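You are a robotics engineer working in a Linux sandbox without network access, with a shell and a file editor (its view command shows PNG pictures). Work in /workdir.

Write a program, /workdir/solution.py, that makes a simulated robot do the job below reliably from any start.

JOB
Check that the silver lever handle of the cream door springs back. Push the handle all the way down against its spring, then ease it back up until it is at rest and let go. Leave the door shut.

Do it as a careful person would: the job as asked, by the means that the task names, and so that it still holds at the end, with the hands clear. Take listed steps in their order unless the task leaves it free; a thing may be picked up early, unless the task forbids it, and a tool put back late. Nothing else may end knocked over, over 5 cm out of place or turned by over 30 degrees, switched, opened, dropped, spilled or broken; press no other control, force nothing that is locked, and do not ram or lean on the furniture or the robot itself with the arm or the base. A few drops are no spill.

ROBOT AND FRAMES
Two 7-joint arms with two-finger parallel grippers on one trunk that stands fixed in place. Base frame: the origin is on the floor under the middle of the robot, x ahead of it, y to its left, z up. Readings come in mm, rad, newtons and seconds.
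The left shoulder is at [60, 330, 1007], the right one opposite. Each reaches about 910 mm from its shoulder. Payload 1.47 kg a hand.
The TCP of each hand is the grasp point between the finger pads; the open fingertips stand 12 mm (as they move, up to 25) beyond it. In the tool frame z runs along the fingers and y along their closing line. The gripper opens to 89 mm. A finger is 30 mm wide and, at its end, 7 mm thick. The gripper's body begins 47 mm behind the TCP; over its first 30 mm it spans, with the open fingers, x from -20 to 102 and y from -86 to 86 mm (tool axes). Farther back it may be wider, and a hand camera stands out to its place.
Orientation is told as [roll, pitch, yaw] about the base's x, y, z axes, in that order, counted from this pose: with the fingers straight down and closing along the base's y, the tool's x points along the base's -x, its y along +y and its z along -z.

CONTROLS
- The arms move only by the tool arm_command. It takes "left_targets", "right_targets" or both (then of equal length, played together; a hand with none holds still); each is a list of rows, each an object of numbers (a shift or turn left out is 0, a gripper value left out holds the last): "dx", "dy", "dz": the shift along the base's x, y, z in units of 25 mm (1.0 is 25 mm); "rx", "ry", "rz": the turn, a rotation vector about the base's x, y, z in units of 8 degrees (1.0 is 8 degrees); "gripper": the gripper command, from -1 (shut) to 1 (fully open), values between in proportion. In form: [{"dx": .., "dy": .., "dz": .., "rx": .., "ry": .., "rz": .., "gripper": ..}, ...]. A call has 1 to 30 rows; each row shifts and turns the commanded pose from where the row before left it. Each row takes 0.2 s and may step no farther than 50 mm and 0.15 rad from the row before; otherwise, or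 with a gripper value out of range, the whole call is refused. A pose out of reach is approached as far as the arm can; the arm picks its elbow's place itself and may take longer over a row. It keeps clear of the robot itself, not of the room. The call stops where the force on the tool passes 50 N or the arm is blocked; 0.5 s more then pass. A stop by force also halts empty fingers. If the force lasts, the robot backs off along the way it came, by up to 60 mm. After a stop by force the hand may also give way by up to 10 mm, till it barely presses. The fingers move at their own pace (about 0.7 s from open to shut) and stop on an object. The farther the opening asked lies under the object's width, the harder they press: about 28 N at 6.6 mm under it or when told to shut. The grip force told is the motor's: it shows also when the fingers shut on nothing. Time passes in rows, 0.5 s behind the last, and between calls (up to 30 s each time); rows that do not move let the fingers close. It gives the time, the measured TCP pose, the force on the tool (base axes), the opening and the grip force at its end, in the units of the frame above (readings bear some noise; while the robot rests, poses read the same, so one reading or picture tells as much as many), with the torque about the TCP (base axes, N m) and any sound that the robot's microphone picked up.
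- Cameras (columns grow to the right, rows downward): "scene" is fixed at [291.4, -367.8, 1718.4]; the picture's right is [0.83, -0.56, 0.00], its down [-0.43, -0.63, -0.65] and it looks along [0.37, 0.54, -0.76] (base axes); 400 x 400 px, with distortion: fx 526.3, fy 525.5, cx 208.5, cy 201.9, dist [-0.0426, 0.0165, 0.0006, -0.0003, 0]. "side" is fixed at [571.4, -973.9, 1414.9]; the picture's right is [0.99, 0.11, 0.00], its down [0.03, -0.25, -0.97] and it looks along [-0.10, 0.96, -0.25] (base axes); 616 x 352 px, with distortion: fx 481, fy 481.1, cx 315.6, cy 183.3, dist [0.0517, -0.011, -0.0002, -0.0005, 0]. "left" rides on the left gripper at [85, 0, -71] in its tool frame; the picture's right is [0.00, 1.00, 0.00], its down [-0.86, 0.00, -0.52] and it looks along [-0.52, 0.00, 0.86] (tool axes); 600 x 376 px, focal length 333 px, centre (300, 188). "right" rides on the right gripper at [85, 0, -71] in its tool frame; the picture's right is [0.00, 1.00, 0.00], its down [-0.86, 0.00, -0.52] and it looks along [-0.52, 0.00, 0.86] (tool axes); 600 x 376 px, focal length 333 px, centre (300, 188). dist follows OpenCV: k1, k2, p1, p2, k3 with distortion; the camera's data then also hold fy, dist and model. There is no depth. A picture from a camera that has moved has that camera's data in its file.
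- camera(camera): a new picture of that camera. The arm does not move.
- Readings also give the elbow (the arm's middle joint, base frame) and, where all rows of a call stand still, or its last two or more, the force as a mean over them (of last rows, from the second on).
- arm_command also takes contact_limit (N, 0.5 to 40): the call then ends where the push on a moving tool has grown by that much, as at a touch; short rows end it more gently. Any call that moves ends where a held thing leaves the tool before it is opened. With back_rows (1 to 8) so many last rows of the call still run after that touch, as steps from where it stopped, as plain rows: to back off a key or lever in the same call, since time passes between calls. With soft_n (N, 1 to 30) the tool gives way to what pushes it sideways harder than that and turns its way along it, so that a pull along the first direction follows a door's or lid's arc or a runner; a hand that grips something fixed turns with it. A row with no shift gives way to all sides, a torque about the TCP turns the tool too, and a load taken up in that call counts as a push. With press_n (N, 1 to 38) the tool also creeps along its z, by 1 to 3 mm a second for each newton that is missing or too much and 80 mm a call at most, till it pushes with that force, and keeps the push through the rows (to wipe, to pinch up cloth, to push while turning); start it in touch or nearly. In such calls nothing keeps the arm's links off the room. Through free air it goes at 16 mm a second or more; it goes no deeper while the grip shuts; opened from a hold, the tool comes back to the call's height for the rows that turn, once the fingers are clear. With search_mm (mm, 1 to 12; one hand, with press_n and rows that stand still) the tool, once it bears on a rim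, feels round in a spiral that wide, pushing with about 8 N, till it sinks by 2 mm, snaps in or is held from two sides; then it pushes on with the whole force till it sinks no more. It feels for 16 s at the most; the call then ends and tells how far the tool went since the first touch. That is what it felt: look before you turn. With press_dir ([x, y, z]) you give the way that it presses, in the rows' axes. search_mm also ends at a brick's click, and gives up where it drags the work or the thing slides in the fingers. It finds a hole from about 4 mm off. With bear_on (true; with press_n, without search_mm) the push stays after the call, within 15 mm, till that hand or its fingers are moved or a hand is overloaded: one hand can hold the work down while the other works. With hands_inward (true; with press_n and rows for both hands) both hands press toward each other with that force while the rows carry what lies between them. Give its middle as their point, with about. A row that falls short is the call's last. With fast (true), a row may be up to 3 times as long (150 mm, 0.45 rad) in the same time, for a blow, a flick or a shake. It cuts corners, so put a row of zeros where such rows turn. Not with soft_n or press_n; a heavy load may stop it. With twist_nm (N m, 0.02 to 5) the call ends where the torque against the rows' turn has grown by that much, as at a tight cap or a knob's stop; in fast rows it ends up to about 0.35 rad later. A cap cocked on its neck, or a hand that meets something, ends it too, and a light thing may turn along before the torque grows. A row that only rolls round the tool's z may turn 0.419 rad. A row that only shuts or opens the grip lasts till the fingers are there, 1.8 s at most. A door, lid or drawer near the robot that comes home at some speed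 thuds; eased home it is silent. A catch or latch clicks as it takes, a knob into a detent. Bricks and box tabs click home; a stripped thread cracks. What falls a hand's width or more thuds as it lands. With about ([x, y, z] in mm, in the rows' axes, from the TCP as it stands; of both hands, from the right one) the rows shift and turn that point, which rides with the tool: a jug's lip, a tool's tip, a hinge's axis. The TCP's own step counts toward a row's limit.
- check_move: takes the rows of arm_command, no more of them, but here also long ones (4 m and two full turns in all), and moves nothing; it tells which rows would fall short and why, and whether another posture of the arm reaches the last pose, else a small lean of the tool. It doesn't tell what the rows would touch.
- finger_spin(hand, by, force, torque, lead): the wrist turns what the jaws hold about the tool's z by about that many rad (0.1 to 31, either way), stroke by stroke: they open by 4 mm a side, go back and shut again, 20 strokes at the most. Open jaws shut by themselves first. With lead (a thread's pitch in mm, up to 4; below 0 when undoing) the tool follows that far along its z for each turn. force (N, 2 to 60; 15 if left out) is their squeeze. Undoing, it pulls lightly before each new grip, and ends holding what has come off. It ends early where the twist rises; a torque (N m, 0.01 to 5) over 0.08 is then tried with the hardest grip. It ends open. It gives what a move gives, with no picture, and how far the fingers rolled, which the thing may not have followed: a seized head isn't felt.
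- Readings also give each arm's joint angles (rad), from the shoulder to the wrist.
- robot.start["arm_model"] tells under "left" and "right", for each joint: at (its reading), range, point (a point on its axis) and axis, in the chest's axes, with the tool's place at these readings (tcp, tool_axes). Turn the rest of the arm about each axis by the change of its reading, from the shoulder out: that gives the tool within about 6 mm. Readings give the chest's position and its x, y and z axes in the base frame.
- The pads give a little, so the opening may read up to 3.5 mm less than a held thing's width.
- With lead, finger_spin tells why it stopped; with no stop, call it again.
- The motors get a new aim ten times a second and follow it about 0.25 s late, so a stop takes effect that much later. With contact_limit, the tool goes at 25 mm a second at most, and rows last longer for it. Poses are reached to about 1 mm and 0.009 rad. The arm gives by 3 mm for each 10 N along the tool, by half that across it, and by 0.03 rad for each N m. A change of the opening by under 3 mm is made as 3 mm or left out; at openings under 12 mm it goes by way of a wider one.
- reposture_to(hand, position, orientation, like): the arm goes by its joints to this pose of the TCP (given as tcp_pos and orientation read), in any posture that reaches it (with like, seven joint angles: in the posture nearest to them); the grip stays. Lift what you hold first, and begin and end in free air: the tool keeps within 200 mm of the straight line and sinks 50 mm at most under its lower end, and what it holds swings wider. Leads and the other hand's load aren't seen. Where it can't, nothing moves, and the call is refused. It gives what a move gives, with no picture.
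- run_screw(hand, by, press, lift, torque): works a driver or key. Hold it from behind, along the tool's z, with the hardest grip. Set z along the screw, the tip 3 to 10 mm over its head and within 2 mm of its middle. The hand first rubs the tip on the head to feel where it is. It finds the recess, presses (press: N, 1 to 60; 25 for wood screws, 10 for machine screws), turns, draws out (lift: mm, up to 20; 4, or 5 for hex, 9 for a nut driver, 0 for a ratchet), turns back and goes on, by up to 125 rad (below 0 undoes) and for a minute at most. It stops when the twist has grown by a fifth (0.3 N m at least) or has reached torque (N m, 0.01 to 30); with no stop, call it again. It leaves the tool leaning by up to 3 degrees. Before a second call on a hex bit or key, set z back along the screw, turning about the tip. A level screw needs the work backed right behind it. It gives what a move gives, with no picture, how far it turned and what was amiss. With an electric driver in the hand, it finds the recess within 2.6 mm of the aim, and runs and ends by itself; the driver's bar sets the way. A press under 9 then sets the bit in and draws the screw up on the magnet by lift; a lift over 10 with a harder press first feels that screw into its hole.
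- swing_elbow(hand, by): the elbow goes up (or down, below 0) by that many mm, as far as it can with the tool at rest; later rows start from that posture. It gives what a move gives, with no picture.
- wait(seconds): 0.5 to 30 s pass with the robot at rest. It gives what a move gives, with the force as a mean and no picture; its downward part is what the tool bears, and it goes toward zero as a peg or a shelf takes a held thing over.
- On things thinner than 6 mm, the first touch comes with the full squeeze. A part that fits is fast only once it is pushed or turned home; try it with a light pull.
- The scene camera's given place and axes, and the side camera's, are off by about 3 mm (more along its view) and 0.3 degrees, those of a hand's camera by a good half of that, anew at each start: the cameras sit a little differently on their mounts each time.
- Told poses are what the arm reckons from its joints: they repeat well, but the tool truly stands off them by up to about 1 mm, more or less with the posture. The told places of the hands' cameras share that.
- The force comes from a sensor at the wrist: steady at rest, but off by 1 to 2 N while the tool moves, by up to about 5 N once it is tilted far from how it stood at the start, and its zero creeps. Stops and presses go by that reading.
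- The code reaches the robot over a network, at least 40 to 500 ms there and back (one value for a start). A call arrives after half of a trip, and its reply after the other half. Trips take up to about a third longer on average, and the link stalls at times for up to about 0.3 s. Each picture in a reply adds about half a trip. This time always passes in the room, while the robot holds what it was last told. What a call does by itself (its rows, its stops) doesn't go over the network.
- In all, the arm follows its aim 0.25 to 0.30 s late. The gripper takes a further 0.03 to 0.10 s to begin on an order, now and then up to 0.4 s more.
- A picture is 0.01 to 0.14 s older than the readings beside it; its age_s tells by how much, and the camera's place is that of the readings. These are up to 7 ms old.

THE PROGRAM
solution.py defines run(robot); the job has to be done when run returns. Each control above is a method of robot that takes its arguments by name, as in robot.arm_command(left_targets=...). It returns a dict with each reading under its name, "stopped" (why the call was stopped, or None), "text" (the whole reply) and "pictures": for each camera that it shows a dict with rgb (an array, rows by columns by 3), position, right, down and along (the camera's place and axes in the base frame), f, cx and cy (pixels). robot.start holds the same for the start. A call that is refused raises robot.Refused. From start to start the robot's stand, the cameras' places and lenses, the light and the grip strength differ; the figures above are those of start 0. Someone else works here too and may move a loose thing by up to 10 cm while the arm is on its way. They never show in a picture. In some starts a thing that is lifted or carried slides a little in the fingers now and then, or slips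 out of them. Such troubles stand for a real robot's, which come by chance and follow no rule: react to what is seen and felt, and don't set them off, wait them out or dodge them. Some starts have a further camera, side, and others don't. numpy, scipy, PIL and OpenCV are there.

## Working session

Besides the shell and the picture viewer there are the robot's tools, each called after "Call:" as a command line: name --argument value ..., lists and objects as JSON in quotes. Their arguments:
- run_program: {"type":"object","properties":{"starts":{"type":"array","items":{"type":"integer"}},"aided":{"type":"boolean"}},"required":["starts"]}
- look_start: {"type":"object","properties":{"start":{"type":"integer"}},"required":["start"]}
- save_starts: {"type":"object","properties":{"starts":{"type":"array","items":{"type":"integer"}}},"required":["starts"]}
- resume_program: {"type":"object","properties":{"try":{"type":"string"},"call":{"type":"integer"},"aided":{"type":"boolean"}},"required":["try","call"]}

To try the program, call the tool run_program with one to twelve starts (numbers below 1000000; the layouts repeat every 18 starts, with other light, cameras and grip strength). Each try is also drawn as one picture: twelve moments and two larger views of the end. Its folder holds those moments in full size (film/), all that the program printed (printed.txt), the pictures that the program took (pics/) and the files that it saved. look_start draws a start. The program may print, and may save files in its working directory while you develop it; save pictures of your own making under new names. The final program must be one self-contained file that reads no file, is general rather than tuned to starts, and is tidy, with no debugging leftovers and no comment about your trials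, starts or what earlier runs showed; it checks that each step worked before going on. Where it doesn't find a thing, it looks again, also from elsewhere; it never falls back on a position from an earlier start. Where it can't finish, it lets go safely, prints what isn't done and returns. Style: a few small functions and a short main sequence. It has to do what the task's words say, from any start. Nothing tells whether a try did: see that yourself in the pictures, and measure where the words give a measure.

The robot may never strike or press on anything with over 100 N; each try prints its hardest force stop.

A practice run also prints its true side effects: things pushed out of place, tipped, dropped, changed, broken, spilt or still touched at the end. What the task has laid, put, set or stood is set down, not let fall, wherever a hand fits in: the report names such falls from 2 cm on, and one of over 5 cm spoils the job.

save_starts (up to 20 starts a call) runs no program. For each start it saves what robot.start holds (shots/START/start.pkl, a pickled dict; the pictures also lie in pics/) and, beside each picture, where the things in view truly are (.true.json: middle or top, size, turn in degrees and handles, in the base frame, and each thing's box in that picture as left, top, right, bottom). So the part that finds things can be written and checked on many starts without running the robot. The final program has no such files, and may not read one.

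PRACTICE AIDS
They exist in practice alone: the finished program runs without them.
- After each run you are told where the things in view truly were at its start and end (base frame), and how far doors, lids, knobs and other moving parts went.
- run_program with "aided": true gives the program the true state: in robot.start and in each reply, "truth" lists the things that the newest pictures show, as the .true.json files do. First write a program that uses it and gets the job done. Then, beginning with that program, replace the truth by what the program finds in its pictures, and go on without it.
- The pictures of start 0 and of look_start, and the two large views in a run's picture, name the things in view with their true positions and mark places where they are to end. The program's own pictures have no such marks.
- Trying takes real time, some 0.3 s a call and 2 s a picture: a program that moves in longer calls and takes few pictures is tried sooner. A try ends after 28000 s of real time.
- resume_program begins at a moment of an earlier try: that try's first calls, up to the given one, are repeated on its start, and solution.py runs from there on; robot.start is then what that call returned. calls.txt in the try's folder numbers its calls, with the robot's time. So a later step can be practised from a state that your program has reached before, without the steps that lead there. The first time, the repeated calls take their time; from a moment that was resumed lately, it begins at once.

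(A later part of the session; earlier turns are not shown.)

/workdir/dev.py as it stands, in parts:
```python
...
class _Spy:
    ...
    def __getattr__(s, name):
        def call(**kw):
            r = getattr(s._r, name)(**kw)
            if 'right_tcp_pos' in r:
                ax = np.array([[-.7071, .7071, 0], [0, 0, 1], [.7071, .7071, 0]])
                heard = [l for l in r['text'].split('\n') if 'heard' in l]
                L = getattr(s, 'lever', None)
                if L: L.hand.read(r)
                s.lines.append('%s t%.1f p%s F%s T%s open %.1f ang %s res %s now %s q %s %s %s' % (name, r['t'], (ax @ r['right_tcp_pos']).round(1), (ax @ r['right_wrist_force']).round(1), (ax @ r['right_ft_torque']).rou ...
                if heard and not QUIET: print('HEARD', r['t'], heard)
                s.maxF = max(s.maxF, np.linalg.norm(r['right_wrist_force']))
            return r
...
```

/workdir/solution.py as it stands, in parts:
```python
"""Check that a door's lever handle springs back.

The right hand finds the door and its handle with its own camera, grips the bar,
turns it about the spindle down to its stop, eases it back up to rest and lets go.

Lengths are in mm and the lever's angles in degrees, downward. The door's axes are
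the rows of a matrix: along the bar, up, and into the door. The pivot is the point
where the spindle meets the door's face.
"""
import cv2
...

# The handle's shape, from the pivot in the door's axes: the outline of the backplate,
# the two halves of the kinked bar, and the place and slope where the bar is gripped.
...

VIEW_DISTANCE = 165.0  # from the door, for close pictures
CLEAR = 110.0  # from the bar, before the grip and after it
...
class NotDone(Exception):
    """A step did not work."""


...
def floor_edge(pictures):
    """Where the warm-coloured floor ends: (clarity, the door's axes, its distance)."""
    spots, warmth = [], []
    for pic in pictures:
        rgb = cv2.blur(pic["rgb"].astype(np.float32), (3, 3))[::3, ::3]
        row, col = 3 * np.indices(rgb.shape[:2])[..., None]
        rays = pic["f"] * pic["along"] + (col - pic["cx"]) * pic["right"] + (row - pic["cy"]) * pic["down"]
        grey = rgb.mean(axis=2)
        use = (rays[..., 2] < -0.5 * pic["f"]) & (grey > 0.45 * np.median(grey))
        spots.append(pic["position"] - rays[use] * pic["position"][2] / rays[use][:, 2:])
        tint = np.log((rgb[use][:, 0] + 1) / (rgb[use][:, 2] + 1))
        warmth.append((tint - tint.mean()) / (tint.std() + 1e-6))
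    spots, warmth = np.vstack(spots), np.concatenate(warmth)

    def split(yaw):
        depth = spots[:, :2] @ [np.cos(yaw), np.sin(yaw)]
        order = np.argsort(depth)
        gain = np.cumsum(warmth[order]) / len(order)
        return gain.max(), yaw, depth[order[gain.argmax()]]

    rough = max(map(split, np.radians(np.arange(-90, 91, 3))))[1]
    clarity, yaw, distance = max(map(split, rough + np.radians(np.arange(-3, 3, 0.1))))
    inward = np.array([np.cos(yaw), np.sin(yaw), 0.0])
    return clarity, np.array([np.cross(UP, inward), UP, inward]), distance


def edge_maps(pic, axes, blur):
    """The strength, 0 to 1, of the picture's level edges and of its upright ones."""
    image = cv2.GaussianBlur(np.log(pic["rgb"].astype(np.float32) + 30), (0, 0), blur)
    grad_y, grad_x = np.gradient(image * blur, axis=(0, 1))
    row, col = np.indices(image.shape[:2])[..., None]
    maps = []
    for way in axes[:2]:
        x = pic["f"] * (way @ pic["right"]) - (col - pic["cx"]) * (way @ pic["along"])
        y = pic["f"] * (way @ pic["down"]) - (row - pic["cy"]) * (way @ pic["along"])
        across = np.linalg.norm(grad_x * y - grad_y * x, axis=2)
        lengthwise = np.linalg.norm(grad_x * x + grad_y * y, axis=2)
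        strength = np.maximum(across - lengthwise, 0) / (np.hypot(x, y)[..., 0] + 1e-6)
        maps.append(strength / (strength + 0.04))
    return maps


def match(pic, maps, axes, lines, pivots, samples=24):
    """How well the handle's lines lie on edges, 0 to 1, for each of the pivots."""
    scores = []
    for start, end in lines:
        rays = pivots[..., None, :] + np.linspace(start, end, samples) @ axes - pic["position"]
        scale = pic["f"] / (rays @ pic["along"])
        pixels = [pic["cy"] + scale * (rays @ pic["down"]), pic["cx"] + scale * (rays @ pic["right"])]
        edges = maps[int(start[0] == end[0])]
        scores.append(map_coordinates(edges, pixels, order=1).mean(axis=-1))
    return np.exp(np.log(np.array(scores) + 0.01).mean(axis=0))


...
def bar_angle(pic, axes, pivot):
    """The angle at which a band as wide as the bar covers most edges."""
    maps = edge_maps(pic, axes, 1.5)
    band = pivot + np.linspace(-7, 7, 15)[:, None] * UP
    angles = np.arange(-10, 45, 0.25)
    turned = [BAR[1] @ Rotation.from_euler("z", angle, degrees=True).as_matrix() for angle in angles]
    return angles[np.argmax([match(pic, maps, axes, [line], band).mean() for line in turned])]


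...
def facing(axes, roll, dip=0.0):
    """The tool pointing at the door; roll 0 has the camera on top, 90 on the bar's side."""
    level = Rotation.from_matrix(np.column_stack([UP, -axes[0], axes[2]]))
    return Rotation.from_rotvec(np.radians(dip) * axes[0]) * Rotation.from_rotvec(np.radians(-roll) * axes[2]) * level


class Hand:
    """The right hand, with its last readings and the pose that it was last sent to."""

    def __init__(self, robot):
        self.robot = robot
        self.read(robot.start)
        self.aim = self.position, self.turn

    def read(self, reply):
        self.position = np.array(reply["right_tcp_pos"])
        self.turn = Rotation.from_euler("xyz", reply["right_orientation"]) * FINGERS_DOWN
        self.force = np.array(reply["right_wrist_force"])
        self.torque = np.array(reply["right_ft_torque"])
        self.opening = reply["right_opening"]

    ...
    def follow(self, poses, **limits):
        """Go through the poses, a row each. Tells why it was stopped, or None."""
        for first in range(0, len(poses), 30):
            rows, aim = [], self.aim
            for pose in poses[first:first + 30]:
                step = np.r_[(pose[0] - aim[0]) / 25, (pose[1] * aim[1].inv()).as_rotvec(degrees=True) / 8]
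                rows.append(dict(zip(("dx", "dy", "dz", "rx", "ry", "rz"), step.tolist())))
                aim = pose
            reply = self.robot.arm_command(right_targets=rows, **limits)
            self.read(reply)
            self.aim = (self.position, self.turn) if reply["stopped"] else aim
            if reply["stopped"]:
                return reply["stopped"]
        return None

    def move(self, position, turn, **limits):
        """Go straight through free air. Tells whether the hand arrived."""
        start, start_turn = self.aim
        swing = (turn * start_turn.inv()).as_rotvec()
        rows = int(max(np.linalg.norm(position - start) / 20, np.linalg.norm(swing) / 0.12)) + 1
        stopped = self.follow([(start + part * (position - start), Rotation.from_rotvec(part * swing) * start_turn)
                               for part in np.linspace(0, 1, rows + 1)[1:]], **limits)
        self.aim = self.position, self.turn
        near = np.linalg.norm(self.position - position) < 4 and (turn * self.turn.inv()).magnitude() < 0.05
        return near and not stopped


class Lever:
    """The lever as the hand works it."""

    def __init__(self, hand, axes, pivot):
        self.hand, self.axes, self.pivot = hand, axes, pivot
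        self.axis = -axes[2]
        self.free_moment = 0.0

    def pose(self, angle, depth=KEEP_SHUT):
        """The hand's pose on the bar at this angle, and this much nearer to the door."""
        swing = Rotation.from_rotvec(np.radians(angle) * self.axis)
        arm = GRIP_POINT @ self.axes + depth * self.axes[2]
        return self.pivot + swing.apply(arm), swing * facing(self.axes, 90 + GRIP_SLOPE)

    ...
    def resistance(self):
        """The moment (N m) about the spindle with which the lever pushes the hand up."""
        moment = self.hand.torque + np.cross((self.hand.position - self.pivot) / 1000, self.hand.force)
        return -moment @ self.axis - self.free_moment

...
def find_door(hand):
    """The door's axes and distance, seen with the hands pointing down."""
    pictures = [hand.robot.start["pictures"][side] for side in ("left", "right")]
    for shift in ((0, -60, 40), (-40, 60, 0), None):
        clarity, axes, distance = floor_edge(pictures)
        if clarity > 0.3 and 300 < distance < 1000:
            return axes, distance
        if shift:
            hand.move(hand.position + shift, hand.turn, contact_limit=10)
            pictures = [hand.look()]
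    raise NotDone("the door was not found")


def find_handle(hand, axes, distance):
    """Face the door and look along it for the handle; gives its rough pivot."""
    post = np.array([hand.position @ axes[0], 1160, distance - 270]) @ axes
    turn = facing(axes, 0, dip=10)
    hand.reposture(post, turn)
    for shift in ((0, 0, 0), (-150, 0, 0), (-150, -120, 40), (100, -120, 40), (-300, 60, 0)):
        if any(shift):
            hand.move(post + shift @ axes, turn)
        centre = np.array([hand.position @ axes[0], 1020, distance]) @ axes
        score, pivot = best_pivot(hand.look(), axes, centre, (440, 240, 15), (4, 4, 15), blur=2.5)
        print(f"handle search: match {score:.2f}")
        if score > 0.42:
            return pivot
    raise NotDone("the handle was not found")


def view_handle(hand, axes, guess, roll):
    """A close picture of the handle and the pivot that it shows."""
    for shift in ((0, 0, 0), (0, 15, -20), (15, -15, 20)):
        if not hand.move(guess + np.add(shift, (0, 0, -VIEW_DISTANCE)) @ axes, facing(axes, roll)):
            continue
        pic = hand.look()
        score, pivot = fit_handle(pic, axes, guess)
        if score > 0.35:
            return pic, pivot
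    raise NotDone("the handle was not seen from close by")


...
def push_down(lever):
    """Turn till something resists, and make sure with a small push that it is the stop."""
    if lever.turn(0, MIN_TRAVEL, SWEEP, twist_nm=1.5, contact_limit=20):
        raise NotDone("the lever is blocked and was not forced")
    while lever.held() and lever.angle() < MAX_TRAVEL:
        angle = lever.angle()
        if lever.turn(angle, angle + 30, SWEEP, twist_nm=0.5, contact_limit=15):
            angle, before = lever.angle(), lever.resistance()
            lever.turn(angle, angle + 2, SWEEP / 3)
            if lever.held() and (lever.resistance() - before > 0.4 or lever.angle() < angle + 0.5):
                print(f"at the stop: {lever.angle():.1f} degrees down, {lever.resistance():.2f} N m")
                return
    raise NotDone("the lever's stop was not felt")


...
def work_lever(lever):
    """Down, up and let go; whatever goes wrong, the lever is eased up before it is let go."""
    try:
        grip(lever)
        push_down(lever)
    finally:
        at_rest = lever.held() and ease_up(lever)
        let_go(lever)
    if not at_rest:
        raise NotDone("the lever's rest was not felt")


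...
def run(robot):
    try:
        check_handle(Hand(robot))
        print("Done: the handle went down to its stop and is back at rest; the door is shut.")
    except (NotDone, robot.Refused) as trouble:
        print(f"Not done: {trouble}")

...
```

```bash
cd /workdir && cat > main.py <<'EOF'
"""Check that a door's lever handle springs back.

The right hand finds the door and its handle with its own camera, grips the bar,
turns it about the spindle down to its stop, eases it back up to rest and lets go.

Lengths are in mm and the lever's angles in degrees, downward. The door's axes are
the rows of a matrix: along the bar, up, and into the door. The pivot is the point
where the spindle meets the door's face.
"""
import cv2
import numpy as np
from scipy.ndimage import map_coordinates
from scipy.spatial.transform import Rotation

UP = np.array([0.0, 0.0, 1.0])
FINGERS_DOWN = Rotation.from_euler("y", np.pi)  # the tool at orientation [0, 0, 0]
ELBOW_UP = [0.3, -0.3, 0.0, 2.6, -0.8, -0.7, 0.6]  # a level hand with room to roll both ways

# The handle's shape, from the pivot in the door's axes: the outline of the backplate,
# the two halves of the kinked bar, and the place and slope where the bar is gripped.
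PLATE = np.array([[(-17, 56, -6), (17, 56, -6)], [(-17, -90, -6), (17, -90, -6)],
                  [(-20, 53, -6), (-20, -87, -6)], [(20, 53, -6), (20, -87, -6)]], float)
BAR = np.array([[(25, 1, -58), (57, 3, -58)], [(57, 3, -58), (110, -4, -58)]], float)
HANDLE = np.vstack([PLATE, BAR])
GRIP_POINT = np.array([85.0, 0.0, -54.0])
GRIP_SLOPE = 8.0
BAR_WIDTH = (9.0, 26.0)

HANDLE_HEIGHT = 1000.0  # about where door handles sit; the search is centred there
VIEW_DISTANCE = 165.0  # from the door, for close pictures
CLEAR = 110.0  # from the bar, before the grip and after it
KEEP_SHUT = 1.5  # the hand stays this far in, so that the unlatched door rests in its frame
MIN_TRAVEL, MAX_TRAVEL = 12.0, 65.0
SWEEP, CREEP = 1.0, 0.08  # degrees a row
CREEP_ZONE = 3.0  # the last degrees before rest are crept


class NotDone(Exception):
    """A step did not work."""


# ---------------------------------------------------------------- seeing

def floor_edge(pictures):
    """Where the warm-coloured floor ends: (clarity, the door's axes, its distance)."""
    spots, warmth = [], []
    for pic in pictures:
        rgb = cv2.blur(pic["rgb"].astype(np.float32), (3, 3))[::3, ::3]
        row, col = 3 * np.indices(rgb.shape[:2])[..., None]
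        rays = pic["f"] * pic["along"] + (col - pic["cx"]) * pic["right"] + (row - pic["cy"]) * pic["down"]
        grey = rgb.mean(axis=2)
        use = (rays[..., 2] < -0.5 * pic["f"]) & (grey > 0.45 * np.median(grey))
        spots.append(pic["position"] - rays[use] * pic["position"][2] / rays[use][:, 2:])
        tint = np.log((rgb[use][:, 0] + 1) / (rgb[use][:, 2] + 1))
        warmth.append((tint - tint.mean()) / (tint.std() + 1e-6))
    spots, warmth = np.vstack(spots), np.concatenate(warmth)

    def split(yaw):
        depth = spots[:, :2] @ [np.cos(yaw), np.sin(yaw)]
        order = np.argsort(depth)
        gain = np.cumsum(warmth[order]) / len(order)
        return gain.max(), yaw, depth[order[gain.argmax()]]

    rough = max(map(split, np.radians(np.arange(-90, 91, 3))))[1]
    clarity, yaw, distance = max(map(split, rough + np.radians(np.arange(-3, 3, 0.1))))
    inward = np.array([np.cos(yaw), np.sin(yaw), 0.0])
    return clarity, np.array([np.cross(UP, inward), UP, inward]), distance


def edge_maps(pic, axes, blur):
    """The strength, 0 to 1, of the picture's level edges and of its upright ones."""
    image = cv2.GaussianBlur(np.log(pic["rgb"].astype(np.float32) + 30), (0, 0), blur)
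    grad_y, grad_x = np.gradient(image * blur, axis=(0, 1))
    row, col = np.indices(image.shape[:2])[..., None]
    maps = []
    for way in axes[:2]:
        x = pic["f"] * (way @ pic["right"]) - (col - pic["cx"]) * (way @ pic["along"])
        y = pic["f"] * (way @ pic["down"]) - (row - pic["cy"]) * (way @ pic["along"])
        across = np.linalg.norm(grad_x * y - grad_y * x, axis=2)
        lengthwise = np.linalg.norm(grad_x * x + grad_y * y, axis=2)
        strength = np.maximum(across - lengthwise, 0) / (np.hypot(x, y)[..., 0] + 1e-6)
        maps.append(strength / (strength + 0.04))
    return maps


def match(pic, maps, axes, lines, pivots):
    """How well the handle's lines lie on edges, 0 to 1, for each of the pivots."""
    scores = []
    for start, end in lines:
        rays = pivots[:, None] + np.linspace(start, end, 16) @ axes - pic["position"]
        scale = pic["f"] / (rays @ pic["along"])
        pixels = [pic["cy"] + scale * (rays @ pic["down"]), pic["cx"] + scale * (rays @ pic["right"])]
        upright = start[0] == end[0]
        scores.append(map_coordinates(maps[int(upright)], pixels, order=1).mean(axis=1))
    return np.exp(np.log(np.array(scores) + 0.01).mean(axis=0))


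def best_pivot(pic, axes, lines, centre, reach, step, blur):
    """The (score, pivot) of the lines' best match on a grid around centre."""
    grid = np.meshgrid(*(np.arange(-r, r + s, s) for r, s in zip(reach, step)))
    pivots = centre + np.stack(grid, axis=-1).reshape(-1, 3) @ axes
    scores = match(pic, edge_maps(pic, axes, blur), axes, lines, pivots)
    return scores.max(), pivots[scores.argmax()]


def fit_handle(pic, axes, guess):
    """The (score, pivot) of the handle in a close picture, refined on its backplate."""
    score, rough = best_pivot(pic, axes, HANDLE, guess, (24, 24, 36), (2, 2, 4), blur=2.5)
    return score, best_pivot(pic, axes, PLATE, rough, (8, 6, 16), (0.5, 0.5, 1), blur=1.2)[1]


def bar_angle(pic, axes, pivot):
    """The angle at which a band as wide as the bar covers most edges."""
    maps = edge_maps(pic, axes, 1.5)
    band = pivot + np.linspace(-7, 7, 15)[:, None] * UP
    angles = np.arange(-10, 45, 0.25)
    turned = [BAR[1] @ Rotation.from_euler("z", angle, degrees=True).as_matrix() for angle in angles]
    return angles[np.argmax([match(pic, maps, axes, [line], band).mean() for line in turned])]


# ---------------------------------------------------------------- moving

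def spin(axis, degrees):
    return Rotation.from_rotvec(np.radians(degrees) * axis)


def facing(axes, roll, dip=0.0):
    """The tool pointing at the door; roll 0 has the camera on top, 90 on the bar's side."""
    level = Rotation.from_matrix(np.column_stack([UP, -axes[0], axes[2]]))
    return spin(axes[0], dip) * spin(axes[2], -roll) * level


class Hand:
    """The right hand, with its last readings and the pose that it was last sent to."""

    def __init__(self, robot):
        self.robot = robot
        self.read(robot.start)
        self.aim = self.position, self.turn

    def read(self, reply):
        self.position = np.array(reply["right_tcp_pos"])
        self.turn = Rotation.from_euler("xyz", reply["right_orientation"]) * FINGERS_DOWN
        self.force = np.array(reply["right_wrist_force"])
        self.torque = np.array(reply["right_ft_torque"])
        self.opening = reply["right_opening"]

    def look(self):
        return self.robot.camera(camera="right")["pictures"]["right"]

    def set_gripper(self, value):
        self.read(self.robot.arm_command(right_targets=[{"gripper": value}, {}, {}]))

    def reposture(self, position, turn):
        orientation = (turn * FINGERS_DOWN.inv()).as_euler("xyz")
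        self.read(self.robot.reposture_to(hand="right", position=position.tolist(),
                                          orientation=orientation.tolist(), like=ELBOW_UP))
        self.aim = self.position, self.turn

    def follow(self, poses, **limits):
        """Go through the poses, a row each. Tells why it was stopped, or None."""
        for first in range(0, len(poses), 30):
            rows, aim = [], self.aim
            for position, turn in poses[first:first + 30]:
                shift = np.round(position - aim[0], 1)  # the arm takes shifts in tenths of a mm
                step = np.r_[shift / 25, (turn * aim[1].inv()).as_rotvec(degrees=True) / 8]
                rows.append(dict(zip(("dx", "dy", "dz", "rx", "ry", "rz"), step.tolist())))
                aim = aim[0] + shift, turn
            reply = self.robot.arm_command(right_targets=rows, **limits)
            self.read(reply)
            self.aim = (self.position, self.turn) if reply["stopped"] else aim
            if reply["stopped"]:
                return reply["stopped"]
        return None

    def move(self, position, turn, **limits):
        """Go straight through free air. Tells whether the hand arrived."""
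        start, start_turn = self.aim
        shift, swing = position - start, (turn * start_turn.inv()).as_rotvec()
        rows = int(max(np.linalg.norm(shift) / 20, np.linalg.norm(swing) / 0.12)) + 1
        stopped = self.follow([(start + part * shift, Rotation.from_rotvec(part * swing) * start_turn)
                               for part in np.linspace(0, 1, rows + 1)[1:]], **limits)
        self.aim = self.position, self.turn
        near = np.linalg.norm(self.position - position) < 5 and (turn * self.turn.inv()).magnitude() < 0.05
        return near and not stopped


class Lever:
    """The lever as the hand works it."""

    def __init__(self, hand, axes, pivot):
        self.hand, self.axes, self.pivot = hand, axes, pivot
        self.axis = -axes[2]
        self.free_moment = 0.0

    def pose(self, angle, depth=KEEP_SHUT):
        """The hand's pose on the bar at this angle, and this much nearer to the door."""
        swing = spin(self.axis, angle)
        arm = GRIP_POINT @ self.axes + depth * self.axes[2]
        return self.pivot + swing.apply(arm), swing * facing(self.axes, 90 + GRIP_SLOPE)

    def turn(self, start, end, step, **limits):
        rows = max(1, round(abs(end - start) / step))
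        return self.hand.follow([self.pose(a) for a in np.linspace(start, end, rows + 1)[1:]], **limits)

    def angle(self):
        along, up, _ = self.axes @ (self.hand.position - self.pivot)
        return np.degrees(np.arctan2(-up, along))

    def depth(self):
        """How much nearer to the door the hand is than where it grips."""
        return (self.hand.position - self.pivot) @ self.axes[2] - GRIP_POINT[2]

    def resistance(self):
        """The moment (N m) about the spindle with which the lever pushes the hand up."""
        moment = self.hand.torque + np.cross((self.hand.position - self.pivot) / 1000, self.hand.force)
        return -moment @ self.axis - self.free_moment

    def held(self):
        return BAR_WIDTH[0] < self.hand.opening < BAR_WIDTH[1]


# ---------------------------------------------------------------- steps

def find_door(hand):
    """The door's axes and distance, seen with the hands pointing down."""
    pictures = [hand.robot.start["pictures"][side] for side in ("left", "right")]
    for shift in ((0, -60, 40), (-40, 60, 0), None):
        clarity, axes, distance = floor_edge(pictures)
        if clarity > 0.3 and 300 < distance < 1000:
            return axes, distance
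        if shift:
            hand.move(hand.position + shift, hand.turn, contact_limit=10)
            pictures = [hand.look()]
    raise NotDone("the door was not found")


def find_handle(hand, axes, distance):
    """Face the door and look along it for the handle; gives its rough pivot."""
    post = np.array([hand.position @ axes[0], HANDLE_HEIGHT + 160, distance - 270]) @ axes
    turn = facing(axes, 0, dip=10)
    hand.reposture(post, turn)
    for shift in ((0, 0, 0), (-150, 0, 0), (-150, -120, 40), (100, -120, 40), (-300, 60, 0)):
        if any(shift):
            hand.move(post + shift @ axes, turn)
        centre = np.array([hand.position @ axes[0], HANDLE_HEIGHT, distance]) @ axes
        score, pivot = best_pivot(hand.look(), axes, HANDLE, centre, (440, 240, 15), (4, 4, 15), blur=2.5)
        if score > 0.42:
            return pivot
    raise NotDone("the handle was not found")


def view_handle(hand, axes, guess, roll):
    """A close picture of the handle and the pivot that it shows."""
    for shift in ((0, 0, 0), (0, 15, -20), (15, -15, 20)):
        if hand.move(guess + np.add(shift, (0, 0, -VIEW_DISTANCE)) @ axes, facing(axes, roll)):
            pic = hand.look()
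            score, pivot = fit_handle(pic, axes, guess)
            if score > 0.35:
                return pic, pivot
    raise NotDone("the handle was not seen from close by")


def measure_handle(hand, axes, guess):
    """The pivot and the bar's angle. Views half a turn apart cancel the camera's mounting error."""
    pivots = [guess]
    for roll in (-90, 90):
        hand.move(hand.position, facing(axes, 0))
        pic, pivot = view_handle(hand, axes, pivots[-1], roll)
        pivots.append(pivot)
    return np.mean(pivots[1:], axis=0), bar_angle(pic, axes, pivot)


def grip(lever):
    """Take the bar between the fingers, which centre the hand on it. Tells whether it is held."""
    hand = lever.hand
    if not (hand.move(*lever.pose(0, -CLEAR)) and hand.move(*lever.pose(0, 0), contact_limit=8)):
        return False
    lever.free_moment = lever.resistance()
    hand.set_gripper(-1)
    if not lever.held():
        return False
    lever.pivot = lever.pivot + (hand.position - lever.pose(0)[0]) * UP
    hand.follow([lever.pose(0)])
    return True


def take_handle(hand, axes, pivot):
    """The gripped lever and the angle that its bar showed before; after a miss it measures anew."""
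    for _ in range(3):
        pivot, rest = measure_handle(hand, axes, pivot)
        lever = Lever(hand, axes, pivot)
        if grip(lever):
            return lever, rest
        let_go(lever)
    raise NotDone("the bar could not be gripped")


def push_down(lever):
    """Turn till something resists, and make sure with a small push that it is the stop."""
    if lever.turn(0, MIN_TRAVEL, SWEEP, twist_nm=1.5, contact_limit=20):
        raise NotDone("the lever is blocked and was not forced")
    for _ in range(8):
        if not lever.held() or lever.angle() > MAX_TRAVEL:
            break
        if lever.turn(lever.angle(), lever.angle() + 20, SWEEP, twist_nm=0.5, contact_limit=15):
            angle, resistance = lever.angle(), lever.resistance()
            lever.turn(angle, angle + 2, SWEEP / 3)
            if lever.held() and (lever.resistance() > resistance + 0.4 or lever.angle() < angle + 0.5):
                print(f"At the stop, {lever.angle():.0f} degrees down.")
                return
    raise NotDone("the lever's stop was not felt")


def ease_up(lever):
    """Bring the lever up, creeping at the end. Tells whether its rest took it off the hand."""
    angle = min(lever.angle(), CREEP_ZONE)
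    lever.turn(lever.angle(), angle, SWEEP)
    spring = lever.resistance()
    while angle > -2 * CREEP_ZONE and lever.held():
        if lever.resistance() < -0.2:
            print(f"At rest; on the way the spring pushed up with {spring:.2f} N m.")
            return True
        lever.turn(angle, angle - 0.5, CREEP)
        angle -= 0.5
    return False


def let_go(lever):
    hand = lever.hand
    hand.set_gripper(1)
    if not hand.move(hand.position - (CLEAR + lever.depth()) * lever.axes[2], hand.turn):
        raise NotDone("the hand did not get clear of the handle")


def work_lever(lever):
    """Down, up and let go; whatever goes wrong, the lever is eased up before it is let go."""
    shut = lever.depth()
    try:
        push_down(lever)
    finally:
        at_rest = lever.held() and ease_up(lever)
        gap = shut - lever.depth()
        let_go(lever)
    if not at_rest:
        raise NotDone("the lever's rest was not felt")
    if gap > 4:
        raise NotDone(f"the door has come open by {gap:.0f} mm")


def confirm_rest(lever, rest):
    """See that the bar stands as before, now that nothing holds it."""
    for _ in range(2):
        pic, pivot = view_handle(lever.hand, lever.axes, lever.pivot, roll=90)
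        droop = bar_angle(pic, lever.axes, pivot) - rest
        if abs(droop) < 4:
            return
    raise NotDone(f"the lever stands {droop:.0f} degrees off its rest")


def run(robot):
    hand = Hand(robot)
    try:
        axes, distance = find_door(hand)
        pivot = find_handle(hand, axes, distance)
        lever, rest = take_handle(hand, axes, pivot)
        work_lever(lever)
        confirm_rest(lever, rest)
        print("Done: the handle went down to its stop and is back at rest; the door is shut.")
    except (NotDone, robot.Refused) as trouble:
        print(f"Not done: {trouble}.")
EOF
cat >> dev.py <<'EOF'
_bp, _ba = best_pivot, bar_angle
def best_pivot(pic, axes, lines, centre, reach, step, blur):
    r = _bp(pic, axes, lines, centre, reach, step, blur)
    if reach[0] > 100: print('search %.2f' % r[0])
    return r
def bar_angle(*a):
    r = _ba(*a); print('bar angle', r); return r
EOF
cat main.py dev.py > solution.py; python3 -c "import solution"; awk '{ if (length($0) > 110) print FILENAME": "FNR": "length($0) }' main.py
```

```text
(no output)
```

Call:
run_program --starts '[10,30,0,1,2,12,13,14,15,16,17,8]' --aided true

```text
start 10: the program ran to its end; ended at 74 s after 32 calls; force stops 0; side effects: none; picture: runs/014_start10/film.png
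truly, at the start (base frame, mm): door lever middle [750.0, 59.0, 1021.0], turned to -0.0 degrees (shut 0.0, open 40.0); door middle [546.0, 263.0, 999.0], turned to 0.0 degrees (shut 0.0, open 100.0)
truly, at the end (base frame, mm): door lever middle [750.0, 59.0, 1021.0], turned to -0.0 degrees (shut 0.0, open 40.0); door middle [546.0, 263.0, 999.0], turned to 0.0 degrees (shut 0.0, open 100.0)
truly, parts that move: door lever turns from 0 (shut) to 40 (open) degrees: -0 at the start, -0 to 40 on the way, -0 at the end; door turns from 0 (shut) to 100 (open) degrees: 0 at the start, 0 to 0 on the way, 0 at the end
search 0.60
bar angle 2.75
pivot err [ 3.1  4.  -1.3] scores [0.67, 0.64]
At the stop, 41 degrees down.
At rest; on the way the spring pushed up with 0.21 N m.
bar angle 1.75
Done: the handle went down to its stop and is back at rest; the door is shut.
maxF 15.9

start 30: the program ran to its end; ended at 45 s after 18 calls; force stops 0; side effects: panel door lever is still touched; picture: runs/014_start30/film.png
truly, at the start (base frame, mm): door lever middle [750.0, 59.0, 1021.0], turned to -0.0 degrees (shut 0.0, open 40.0); door middle [546.0, 263.0, 999.0], turned to 0.0 degrees (shut 0.0, open 100.0)
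truly, at the end (base frame, mm): door lever middle [756.0, 53.0, 995.0], turned to 40.0 degrees (shut 0.0, open 40.0); door middle [546.0, 263.0, 999.0], turned to -0.0 degrees (shut 0.0, open 100.0)
truly, parts that move: door lever turns from 0 (shut) to 40 (open) degrees: -0 at the start, -0 to 40 on the way, 40 at the end; door turns from 0 (shut) to 100 (open) degrees: 0 at the start, 0 to 0 on the way, -0 at the end
search 0.60
bar angle 2.25
pivot err [ 2.3  2.5 -0.3] scores [0.7, 0.61]
Not done: row 1 steps farther than a row can; nothing moved.
maxF 11.9

start 0: the program ran to its end; ended at 95 s after 33 calls; force stops 0; side effects: none; picture: runs/014_start0/film.png
truly, at the start (base frame, mm): door lever middle [679.0, 130.0, 1021.0], turned to -0.0 degrees (shut 0.0, open 40.0); door middle [475.0, 334.0, 999.0], turned to 0.0 degrees (shut 0.0, open 100.0)
truly, at the end (base frame, mm): door lever middle [679.0, 130.0, 1021.0], turned to -0.0 degrees (shut 0.0, open 40.0); door middle [475.0, 334.0, 999.0], turned to 0.0 degrees (shut 0.0, open 100.0)
truly, parts that move: door lever turns from 0 (shut) to 40 (open) degrees: -0 at the start, -0 to 40 on the way, -0 at the end; door turns from 0 (shut) to 100 (open) degrees: 0 at the start, 0 to 0 on the way, 0 at the end
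search 0.65
bar angle 1.5
pivot err [0.5 1.  2.5] scores [0.77, 0.61]
At the stop, 41 degrees down.
At rest; on the way the spring pushed up with 0.14 N m.
bar angle 1.5
Done: the handle went down to its stop and is back at rest; the door is shut.
maxF 11.2

start 1: the program ran to its end; ended at 85 s after 33 calls; force stops 0; side effects: none; picture: runs/014_start1/film.png
truly, at the start (base frame, mm): door lever middle [750.0, 59.0, 1021.0], turned to -0.0 degrees (shut 0.0, open 40.0); door middle [546.0, 263.0, 999.0], turned to 0.0 degrees (shut 0.0, open 100.0)
truly, at the end (base frame, mm): door lever middle [750.0, 59.0, 1021.0], turned to -0.0 degrees (shut 0.0, open 40.0); door middle [546.0, 263.0, 999.0], turned to -0.0 degrees (shut 0.0, open 100.0)
truly, parts that move: door lever turns from 0 (shut) to 40 (open) degrees: -0 at the start, -0 to 40 on the way, -0 at the end; door turns from 0 (shut) to 100 (open) degrees: 0 at the start, 0 to 0 on the way, -0 at the end
search 0.67
bar angle 1.5
pivot err [-0.5  2.2 -2.1] scores [0.66, 0.57]
At the stop, 40 degrees down.
At rest; on the way the spring pushed up with 0.12 N m.
bar angle 2.25
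Done: the handle went down to its stop and is back at rest; the door is shut.
maxF 13.4

start 2: the program ran to its end; ended at 78 s after 30 calls; force stops 0; side effects: none; picture: runs/014_start2/film.png
truly, at the start (base frame, mm): door lever middle [715.0, 94.0, 1021.0], turned to -0.0 degrees (shut 0.0, open 40.0); door middle [511.0, 298.0, 999.0], turned to 0.0 degrees (shut 0.0, open 100.0)
truly, at the end (base frame, mm): door lever middle [715.0, 94.0, 1021.0], turned to -0.0 degrees (shut 0.0, open 40.0); door middle [511.0, 298.0, 999.0], turned to 0.0 degrees (shut 0.0, open 100.0)
truly, parts that move: door lever turns from 0 (shut) to 40 (open) degrees: -0 at the start, -0 to 40 on the way, -0 at the end; door turns from 0 (shut) to 100 (open) degrees: 0 at the start, 0 to 0 on the way, 0 at the end
search 0.63
bar angle 2.0
pivot err [-0.   1.2  3.2] scores [0.69, 0.65]
At the stop, 40 degrees down.
At rest; on the way the spring pushed up with 0.15 N m.
bar angle 1.5
Done: the handle went down to its stop and is back at rest; the door is shut.
maxF 6.0

start 12: the program ran to its end; ended at 77 s after 31 calls; force stops 0; side effects: none; picture: runs/014_start12/film.png
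truly, at the start (base frame, mm): door lever middle [750.0, 59.0, 1021.0], turned to -0.0 degrees (shut 0.0, open 40.0); door middle [546.0, 263.0, 999.0], turned to 0.0 degrees (shut 0.0, open 100.0)
truly, at the end (base frame, mm): door lever middle [750.0, 59.0, 1021.0], turned to -0.0 degrees (shut 0.0, open 40.0); door middle [546.0, 263.0, 999.0], turned to -0.0 degrees (shut 0.0, open 100.0)
truly, parts that move: door lever turns from 0 (shut) to 40 (open) degrees: -0 at the start, -0 to 40 on the way, -0 at the end; door turns from 0 (shut) to 100 (open) degrees: 0 at the start, 0 to 0.1 on the way, -0 at the end
search 0.61
bar angle 2.25
pivot err [-0.9  2.5 -1.4] scores [0.66, 0.57]
At the stop, 40 degrees down.
At rest; on the way the spring pushed up with 0.07 N m.
bar angle 2.5
Done: the handle went down to its stop and is back at rest; the door is shut.
maxF 13.3

start 13: the program ran to its end; ended at 87 s after 32 calls; force stops 0; side effects: none; picture: runs/014_start13/film.png
truly, at the start (base frame, mm): door lever middle [715.0, 94.0, 1021.0], turned to -0.0 degrees (shut 0.0, open 40.0); door middle [511.0, 298.0, 999.0], turned to 0.0 degrees (shut 0.0, open 100.0)
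truly, at the end (base frame, mm): door lever middle [715.0, 94.0, 1021.0], turned to -0.0 degrees (shut 0.0, open 40.0); door middle [511.0, 298.0, 999.0], turned to 0.0 degrees (shut 0.0, open 100.0)
truly, parts that move: door lever turns from 0 (shut) to 40 (open) degrees: -0 at the start, -0 to 40 on the way, -0 at the end; door turns from 0 (shut) to 100 (open) degrees: 0 at the start, 0 to 0 on the way, 0 at the end
search 0.65
bar angle 2.0
pivot err [ 2.4  1.  -0.9] scores [0.66, 0.63]
At the stop, 41 degrees down.
At rest; on the way the spring pushed up with 0.12 N m.
bar angle 2.75
Done: the handle went down to its stop and is back at rest; the door is shut.
maxF 14.4

start 14: the program ran to its end; ended at 80 s after 32 calls; force stops 0; side effects: none; picture: runs/014_start14/film.png
truly, at the start (base frame, mm): door lever middle [750.0, 59.0, 1021.0], turned to -0.0 degrees (shut 0.0, open 40.0); door middle [546.0, 263.0, 999.0], turned to 0.0 degrees (shut 0.0, open 100.0)
truly, at the end (base frame, mm): door lever middle [750.0, 59.0, 1021.0], turned to -0.0 degrees (shut 0.0, open 40.0); door middle [546.0, 263.0, 999.0], turned to 0.0 degrees (shut 0.0, open 100.0)
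truly, parts that move: door lever turns from 0 (shut) to 40 (open) degrees: -0 at the start, -0 to 40 on the way, -0 at the end; door turns from 0 (shut) to 100 (open) degrees: 0 at the start, 0 to 0 on the way, 0 at the end
search 0.64
bar angle 2.25
pivot err [ 0.4  2.2 -0.9] scores [0.66, 0.6]
At the stop, 40 degrees down.
At rest; on the way the spring pushed up with 0.13 N m.
bar angle 2.0
Done: the handle went down to its stop and is back at rest; the door is shut.
maxF 12.7

start 15: the program ran to its end; ended at 77 s after 33 calls; force stops 0; side effects: none; picture: runs/014_start15/film.png
truly, at the start (base frame, mm): door lever middle [715.0, 94.0, 1021.0], turned to -0.0 degrees (shut 0.0, open 40.0); door middle [511.0, 298.0, 999.0], turned to 0.0 degrees (shut 0.0, open 100.0)
truly, at the end (base frame, mm): door lever middle [715.0, 94.0, 1021.0], turned to -0.0 degrees (shut 0.0, open 40.0); door middle [511.0, 298.0, 999.0], turned to 0.0 degrees (shut 0.0, open 100.0)
truly, parts that move: door lever turns from 0 (shut) to 40 (open) degrees: -0 at the start, -0 to 40 on the way, -0 at the end; door turns from 0 (shut) to 100 (open) degrees: 0 at the start, 0 to 0 on the way, 0 at the end
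search 0.63
bar angle 1.75
pivot err [1.8 1.8 1.4] scores [0.71, 0.6]
At the stop, 41 degrees down.
At rest; on the way the spring pushed up with 0.17 N m.
bar angle 1.75
Done: the handle went down to its stop and is back at rest; the door is shut.
maxF 12.4

start 16: the program ran to its end; ended at 80 s after 32 calls; force stops 0; side effects: none; picture: runs/014_start16/film.png
truly, at the start (base frame, mm): door lever middle [715.0, 94.0, 1021.0], turned to -0.0 degrees (shut 0.0, open 40.0); door middle [511.0, 298.0, 999.0], turned to 0.0 degrees (shut 0.0, open 100.0)
truly, at the end (base frame, mm): door lever middle [715.0, 94.0, 1021.0], turned to -0.0 degrees (shut 0.0, open 40.0); door middle [511.0, 298.0, 999.0], turned to 0.0 degrees (shut 0.0, open 100.0)
truly, parts that move: door lever turns from 0 (shut) to 40 (open) degrees: -0 at the start, -0 to 40 on the way, -0 at the end; door turns from 0 (shut) to 100 (open) degrees: 0 at the start, 0 to 0 on the way, 0 at the end
search 0.65
bar angle 2.5
pivot err [-1.   3.5 -2.5] scores [0.7, 0.56]
At the stop, 40 degrees down.
At rest; on the way the spring pushed up with 0.09 N m.
bar angle 2.25
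Done: the handle went down to its stop and is back at rest; the door is shut.
maxF 11.2

start 17: the program ran to its end; ended at 68 s after 29 calls; force stops 0; side effects: none; picture: runs/014_start17/film.png
truly, at the start (base frame, mm): door lever middle [715.0, 94.0, 1021.0], turned to -0.0 degrees (shut 0.0, open 40.0); door middle [511.0, 298.0, 999.0], turned to 0.0 degrees (shut 0.0, open 100.0)
truly, at the end (base frame, mm): door lever middle [715.0, 94.0, 1021.0], turned to -0.0 degrees (shut 0.0, open 40.0); door middle [511.0, 298.0, 999.0], turned to -0.0 degrees (shut 0.0, open 100.0)
truly, parts that move: door lever turns from 0 (shut) to 40 (open) degrees: -0 at the start, -0 to 40 on the way, -0 at the end; door turns from 0 (shut) to 100 (open) degrees: 0 at the start, 0 to 0 on the way, -0 at the end
search 0.64
bar angle 1.5
pivot err [ 3.3 -0.8  0.8] scores [0.69, 0.62]
At the stop, 41 degrees down.
HEARD 58.3 ['heard: thud']
At rest; on the way the spring pushed up with 0.10 N m.
bar angle 5.0
Done: the handle went down to its stop and is back at rest; the door is shut.
maxF 6.7

start 8: the program ran to its end; ended at 70 s after 30 calls; force stops 0; side effects: none; picture: runs/014_start8/film.png
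truly, at the start (base frame, mm): door lever middle [715.0, 94.0, 1021.0], turned to -0.0 degrees (shut 0.0, open 40.0); door middle [511.0, 298.0, 999.0], turned to 0.0 degrees (shut 0.0, open 100.0)
truly, at the end (base frame, mm): door lever middle [715.0, 94.0, 1021.0], turned to -0.0 degrees (shut 0.0, open 40.0); door middle [510.0, 298.0, 999.0], turned to 0.0 degrees (shut 0.0, open 100.0)
truly, parts that move: door lever turns from 0 (shut) to 40 (open) degrees: -0 at the start, -0 to 40 on the way, -0 at the end; door turns from 0 (shut) to 100 (open) degrees: 0 at the start, 0 to 0 on the way, 0 at the end
search 0.69
bar angle 2.25
pivot err [-1.2  1.5  1.7] scores [0.68, 0.58]
At the stop, 40 degrees down.
At rest; on the way the spring pushed up with 0.07 N m.
bar angle 2.5
Done: the handle went down to its stop and is back at rest; the door is shut.
maxF 5.0
```

```bash
cd /workdir && for s in 30 10 17; do echo == $s; sed -E 's/ q \[[^]]*\]//' runs/014_start$s/trace.txt | cut -c1-260 | sed -n '7,30p'; done
```

```text
== 30
arm_command t24.3 p[-439.5 1022.6  499.3] F[-0.6  0.2  0.2] T[ 0.04  0.11 -0.01] open 88.8 ang -0.1 res 0.01 now [-0.0, 0.0] None []
arm_command t26.9 p[-439.8 1020.6  499.2] F[-0.6 -4.9  0.7] T[-0.11 -0.24 -0.23] open 15.6 ang 1.3 res -0.66 now [-0.0, 0.0] None []
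arm_command t27.7 p[-439.8 1020.6  499.4] F[ 0.1 -3.6 -4. ] T[ 0.17  0.   -0.17] open 15.1 ang -0.0 res -0.49 now [-0.0, -0.0] None []
arm_command t31.2 p[-441.  1005.8  499.4] F[-0.3 -0.9 -4.8] T[-0.03  0.1   0.72] open 15.6 ang 10.0 res 0.63 now [9.6, -0.0] None []
arm_command t35.8 p[-449.5  980.6  499.6] F[ 0.4 -0.9 -4.9] T[0.01 0.47 0.79] open 16.1 ang 28.0 res 0.72 now [27.1, -0.0] None []
arm_command t40.7 p[-460.9  964.8  500.1] F[ 7.4  0.1 -9.3] T[-0.06  0.15  0.93] open 18.5 ang 41.2 res 1.34 now [40.0, -0.0] None []
arm_command t44.1 p[-461.9  967.   500.2] F[-0.7  0.1 -1. ] T[-0.06  0.09  0.62] open 20.4 ang 40.5 res 0.57 now [39.6, -0.0] stopped in row 13 (right hand): the force on the tool changed by as much as was asked; the commanded pose now lies on the row's line, 
== 10
arm_command t23.7 p[-439.5 1023.9  497.9] F[-0.2 -0.2  0.1] T[ 0.01 -0.02  0.02] open 88.8 ang 0.1 res 0.0 now [-0.0, 0.0] None []
arm_command t25.5 p[-440.4 1021.2  497.7] F[-1.  -1.7 -2. ] T[ 0.15 -0.08 -0.13] open 15.5 ang 1.9 res -0.29 now [-0.0, -0.0] None []
arm_command t26.3 p[-440.4 1021.2  497.7] F[-0.1 -0.2 -4.7] T[ 0.1  -0.03  0.03] open 15.5 ang -0.0 res 0.01 now [-0.0, -0.0] None []
arm_command t29.3 p[-441.7 1005.7  497.7] F[ 0.1  0.1 -5.7] T[-0.03 -0.29  0.54] open 15.5 ang 10.6 res 0.54 now [10.5, -0.0] None []
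arm_command t33.9 p[-450.9  979.7  498.3] F[ 0.3 -0.3 -4.9] T[-0.06 -0.08  0.57] open 15.5 ang 29.5 res 0.56 now [29.0, -0.0] None []
arm_command t38.4 p[-460.8  966.6  498.3] F[  9.4   6.4 -11.1] T[-0.01  0.15  1.02] open 19.5 ang 40.7 res 1.93 now [40.0, -0.0] None []
arm_command t41.6 p[-461.9  967.8  498.7] F[-1.4  0.2 -0.8] T[-0.01  0.    0.71] open 19.1 ang 40.6 res 0.65 now [40.0, -0.0] stopped in row 12 (right hand): the force on the tool changed by as much as was asked; the commanded pose now lies on the row's line, 
arm_command t43.4 p[-461.7  967.4  498.7] F[ 0.1  4.  -3.5] T[-0.13 -0.15  0.91] open 15.8 ang 40.7 res 1.17 now [40.0, -0.0] None []
arm_command t49.9 p[-443.6 1004.6  498.8] F[-4.2 -0.4 -0.8] T[-0.02  0.06  0.22] open 15.5 ang 11.6 res 0.11 now [11.5, -0.0] None []
arm_command t52.1 p[-442.1 1016.4  499. ] F[-3.7 -0.2 -1.3] T[0.01 0.12 0.25] open 15.5 ang 3.3 res 0.21 now [3.6, -0.0] None []
arm_command t53.9 p[-442.  1017.2  498.7] F[-3.3 -0.7 -1.2] T[-0.09  0.12  0.25] open 15.5 ang 2.8 res 0.17 now [3.0, -0.0] None []
arm_command t55.7 p[-441.9 1017.7  498.8] F[-3.  -0.3 -1.5] T[-0.08 -0.33  0.14] open 15.5 ang 2.4 res 0.1 now [2.7, -0.0] None []
arm_command t57.7 p[-442.1 1018.2  498.6] F[-3.5 -0.3 -1. ] T[-0.03 -0.15  0.13] open 15.5 ang 2.1 res 0.09 now [2.2, -0.0] None []
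arm_command t59.5 p[-441.8 1019.2  498.9] F[-3.3 -0.3 -0.6] T[0.08 0.05 0.11] open 15.5 ang 1.4 res 0.08 now [1.6, 0.0] None []
arm_command t61.3 p[-441.8 1019.6  498.9] F[-3.5 -0.5 -0.9] T[-0.06  0.08  0.11] open 15.5 ang 1.1 res 0.06 now [1.3, -0.0] None []
arm_command t63.1 p[-441.7 1020.7  498.9] F[-3.2 -0.7 -1.2] T[ 0.02 -0.16  0.15] open 15.2 ang 0.3 res 0.08 now [0.5, -0.0] None []
arm_command t64.8 p[-441.7 1021.   498.9] F[-4.3 -0.6 -0.9] T[-0.06  0.27  0.08] open 15.5 ang 0.1 res 0.03 now [0.3, 0.0] None []
arm_command t66.6 p[-442.1 1021.5  498.9] F[-3.9 -0.9 -1.2] T[-0.    0.18 -0.03] open 15.2 ang -0.2 res -0.11 now [-0.0, -0.0] None []
arm_command t68.4 p[-442.1 1021.5  498.9] F[-3.5 -0.9 -0.5] T[-0.21 -0.19 -0.33] open 15.5 ang -0.2 res -0.41 now [-0.0, -0.0] None []
arm_command t70.2 p[-439.2 1022.9  499.6] F[-0.2 -0.5 -0.4] T[-0.04 -0.01  0.01] open 88.4 ang -1.1 res -0.03 now [-0.0, 0.0] None []
arm_command t72.0 p[-437.8 1022.2  387.7] F[-0.  -0.4  0.1] T[-0.02 -0.05  0.02] open 88.4 ang -0.7 res -0.02 now [-0.0, 0.0] None []
arm_command t73.5 p[-522.9 1020.8  386.6] F[ 0.1 -0.4  0.1] T[-0.04 -0.05  0.02] open 88.4 ang 85.2 res 0.02 now [-0.0, 0.0] None []
== 17
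arm_command t24.7 p[-389.2 1019.2  499.8] F[-0.3 -0.2  0. ] T[-0.04  0.03 -0.01] open 88.8 ang 0.0 res -0.03 now [-0.0, 0.0] None []
arm_command t26.5 p[-388.9 1018.5  499.8] F[-0.3 -0.2 -0.6] T[ 0.08  0.36 -0.14] open 15.6 ang 0.5 res -0.13 now [-0.0, 0.0] None []
arm_command t27.4 p[-388.9 1018.5  499.9] F[ 0.8 -0.2 -5.5] T[-0.04 -0.03 -0.18] open 15.6 ang -0.0 res -0.16 now [-0.0, -0.0] None []
arm_command t30.4 p[-390.8 1001.3  499.8] F[ 1.5 -0.1 -6.6] T[-0.1   0.14  0.17] open 15.6 ang 11.7 res 0.22 now [11.3, -0.0] None []
arm_command t35.1 p[-401.6  973.6  500.2] F[ 0.3 -0.1 -4.4] T[0.02 0.16 0.36] open 15.6 ang 31.8 res 0.39 now [30.8, -0.0] None []
arm_command t38.2 p[-409.5  962.9  499.8] F[ 0.4 -0.1 -1.3] T[-0.06  0.08  0.31] open 15.6 ang 40.8 res 0.35 now [39.7, -0.0] stopped in row 12 (right hand): the torque grew by the amount asked; the commanded pose is now the measured one []
arm_command t40.1 p[-409.8  962.5  500. ] F[ 2.2  2.1 -5.2] T[0.01 0.38 0.92] open 16.0 ang 41.1 res 1.2 now [40.0, -0.0] None []
arm_command t46.7 p[-390.5 1001.8  500.5] F[ 0.4 -0.4 -2.8] T[-0.16  0.21  0.16] open 15.2 ang 11.3 res 0.16 now [10.9, -0.0] None []
arm_command t49.0 p[-389.2 1013.8  500.5] F[ 0.3  0.1 -3.3] T[-0.23 -0.12  0.06] open 15.2 ang 3.2 res 0.1 now [2.9, -0.0] None []
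arm_command t50.9 p[-389.  1014.7  500.5] F[-0.4  0.1 -3. ] T[-0.04  0.08  0.05] open 15.2 ang 2.6 res 0.09 now [2.5, -0.0] None []
arm_command t52.7 p[-389.  1015.7  500.6] F[ 0.6  0.1 -3.5] T[-0.06 -0.03  0.06] open 15.2 ang 1.9 res 0.1 now [1.8, -0.0] None []
arm_command t54.6 p[-388.9 1016.7  500.8] F[ 0.5  0.4 -3. ] T[-0.13 -0.35 -0.03] open 15.2 ang 1.2 res 0.04 now [1.2, -0.0] None []
arm_command t56.5 p[-388.9 1016.8  500.9] F[-0.4 -0.4 -3.3] T[-0.05  0.37  0.12] open 15.2 ang 1.1 res 0.12 now [1.1, -0.0] None []
arm_command t58.3 p[-389.  1017.9  501.1] F[ 0.4  0.7 -2.8] T[-0.11 -0.34 -0.02] open 15.2 ang 0.4 res 0.07 now [0.4, -0.0] None ['heard: thud']
arm_command t60.2 p[-388.8 1018.3  500.9] F[-0.6  0.4 -3.1] T[-0.02  0.41  0.05] open 15.2 ang 0.1 res 0.11 now [0.0, -0.0] None []
arm_command t62.0 p[-388.8 1018.3  501.1] F[-0.8  0.5 -2.3] T[-0.04 -0.01 -0.29] open 15.2 ang 0.1 res -0.22 now [-0.0, -0.0] None []
arm_command t64.1 p[-389.7 1019.1  501.4] F[-0.1 -0.3 -0.1] T[-0.06  0.02 -0.01] open 88.8 ang -0.4 res -0.01 now [-0.0, -0.0] None []
arm_command t66.0 p[-388.3 1018.4  389.8] F[-0.6 -0.1 -0.1] T[-0.02  0.08 -0.01] open 88.8 ang 0.1 res 0.02 now [-0.0, -0.0] None []
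arm_command t67.6 p[-473.  1017.7  387.8] F[-0.4 -0.1 -0.4] T[-0.04  0.04 -0.02] open 88.8 ang 127.4 res 0.01 now [-0.0, -0.0] None []
```

```bash
cd /workdir && cat > exp_load.py <<'EOF'

def work_lever(lever):
    hand = lever.hand
    lever.turn(0, 15, SWEEP)
    for dz in (0, 1, 2, 3, 4, 3, 2, 1, 0, -1, -2, -3, -4, -5, -4, -3, -2, -1, 0):
        p, t = lever.pose(15)
        hand.follow([(p + dz * UP, t)] * 4)
        print(dz, 'F', (lever.axes @ hand.force).round(1), 'T', (lever.axes @ hand.torque).round(2), 'res %.2f' % lever.resistance(), 'ang %.1f' % lever.angle(), 'roll %.1f' % ((hand.turn * lever.pose(0)[1].inv()).as_rotvec(degrees=True) @ lever.axis), hand.opening, hand.robot.lines[-1].split('now')[1].split('q')[0])
    print('to the stop')
    lever.turn(15, 35, SWEEP)
    for a in list(range(36, 48)) + list(range(46, 34, -2)):
        hand.follow([lever.pose(a)] * 2)
        print(a, 'F', (lever.axes @ hand.force).round(1), 'T', (lever.axes @ hand.torque).round(2), 'res %.2f' % lever.resistance(), 'ang %.1f' % lever.angle(), 'roll %.1f' % ((hand.turn * lever.pose(0)[1].inv()).as_rotvec(degrees=True) @ lever.axis), hand.opening, hand.robot.lines[-1].split('now')[1].split('q')[0])
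    lever.turn(36, 30, SWEEP)
    ease_up(lever); let_go(lever)
EOF
cat main.py dev.py exp_load.py > solution.py
```

```text
(no output)
```

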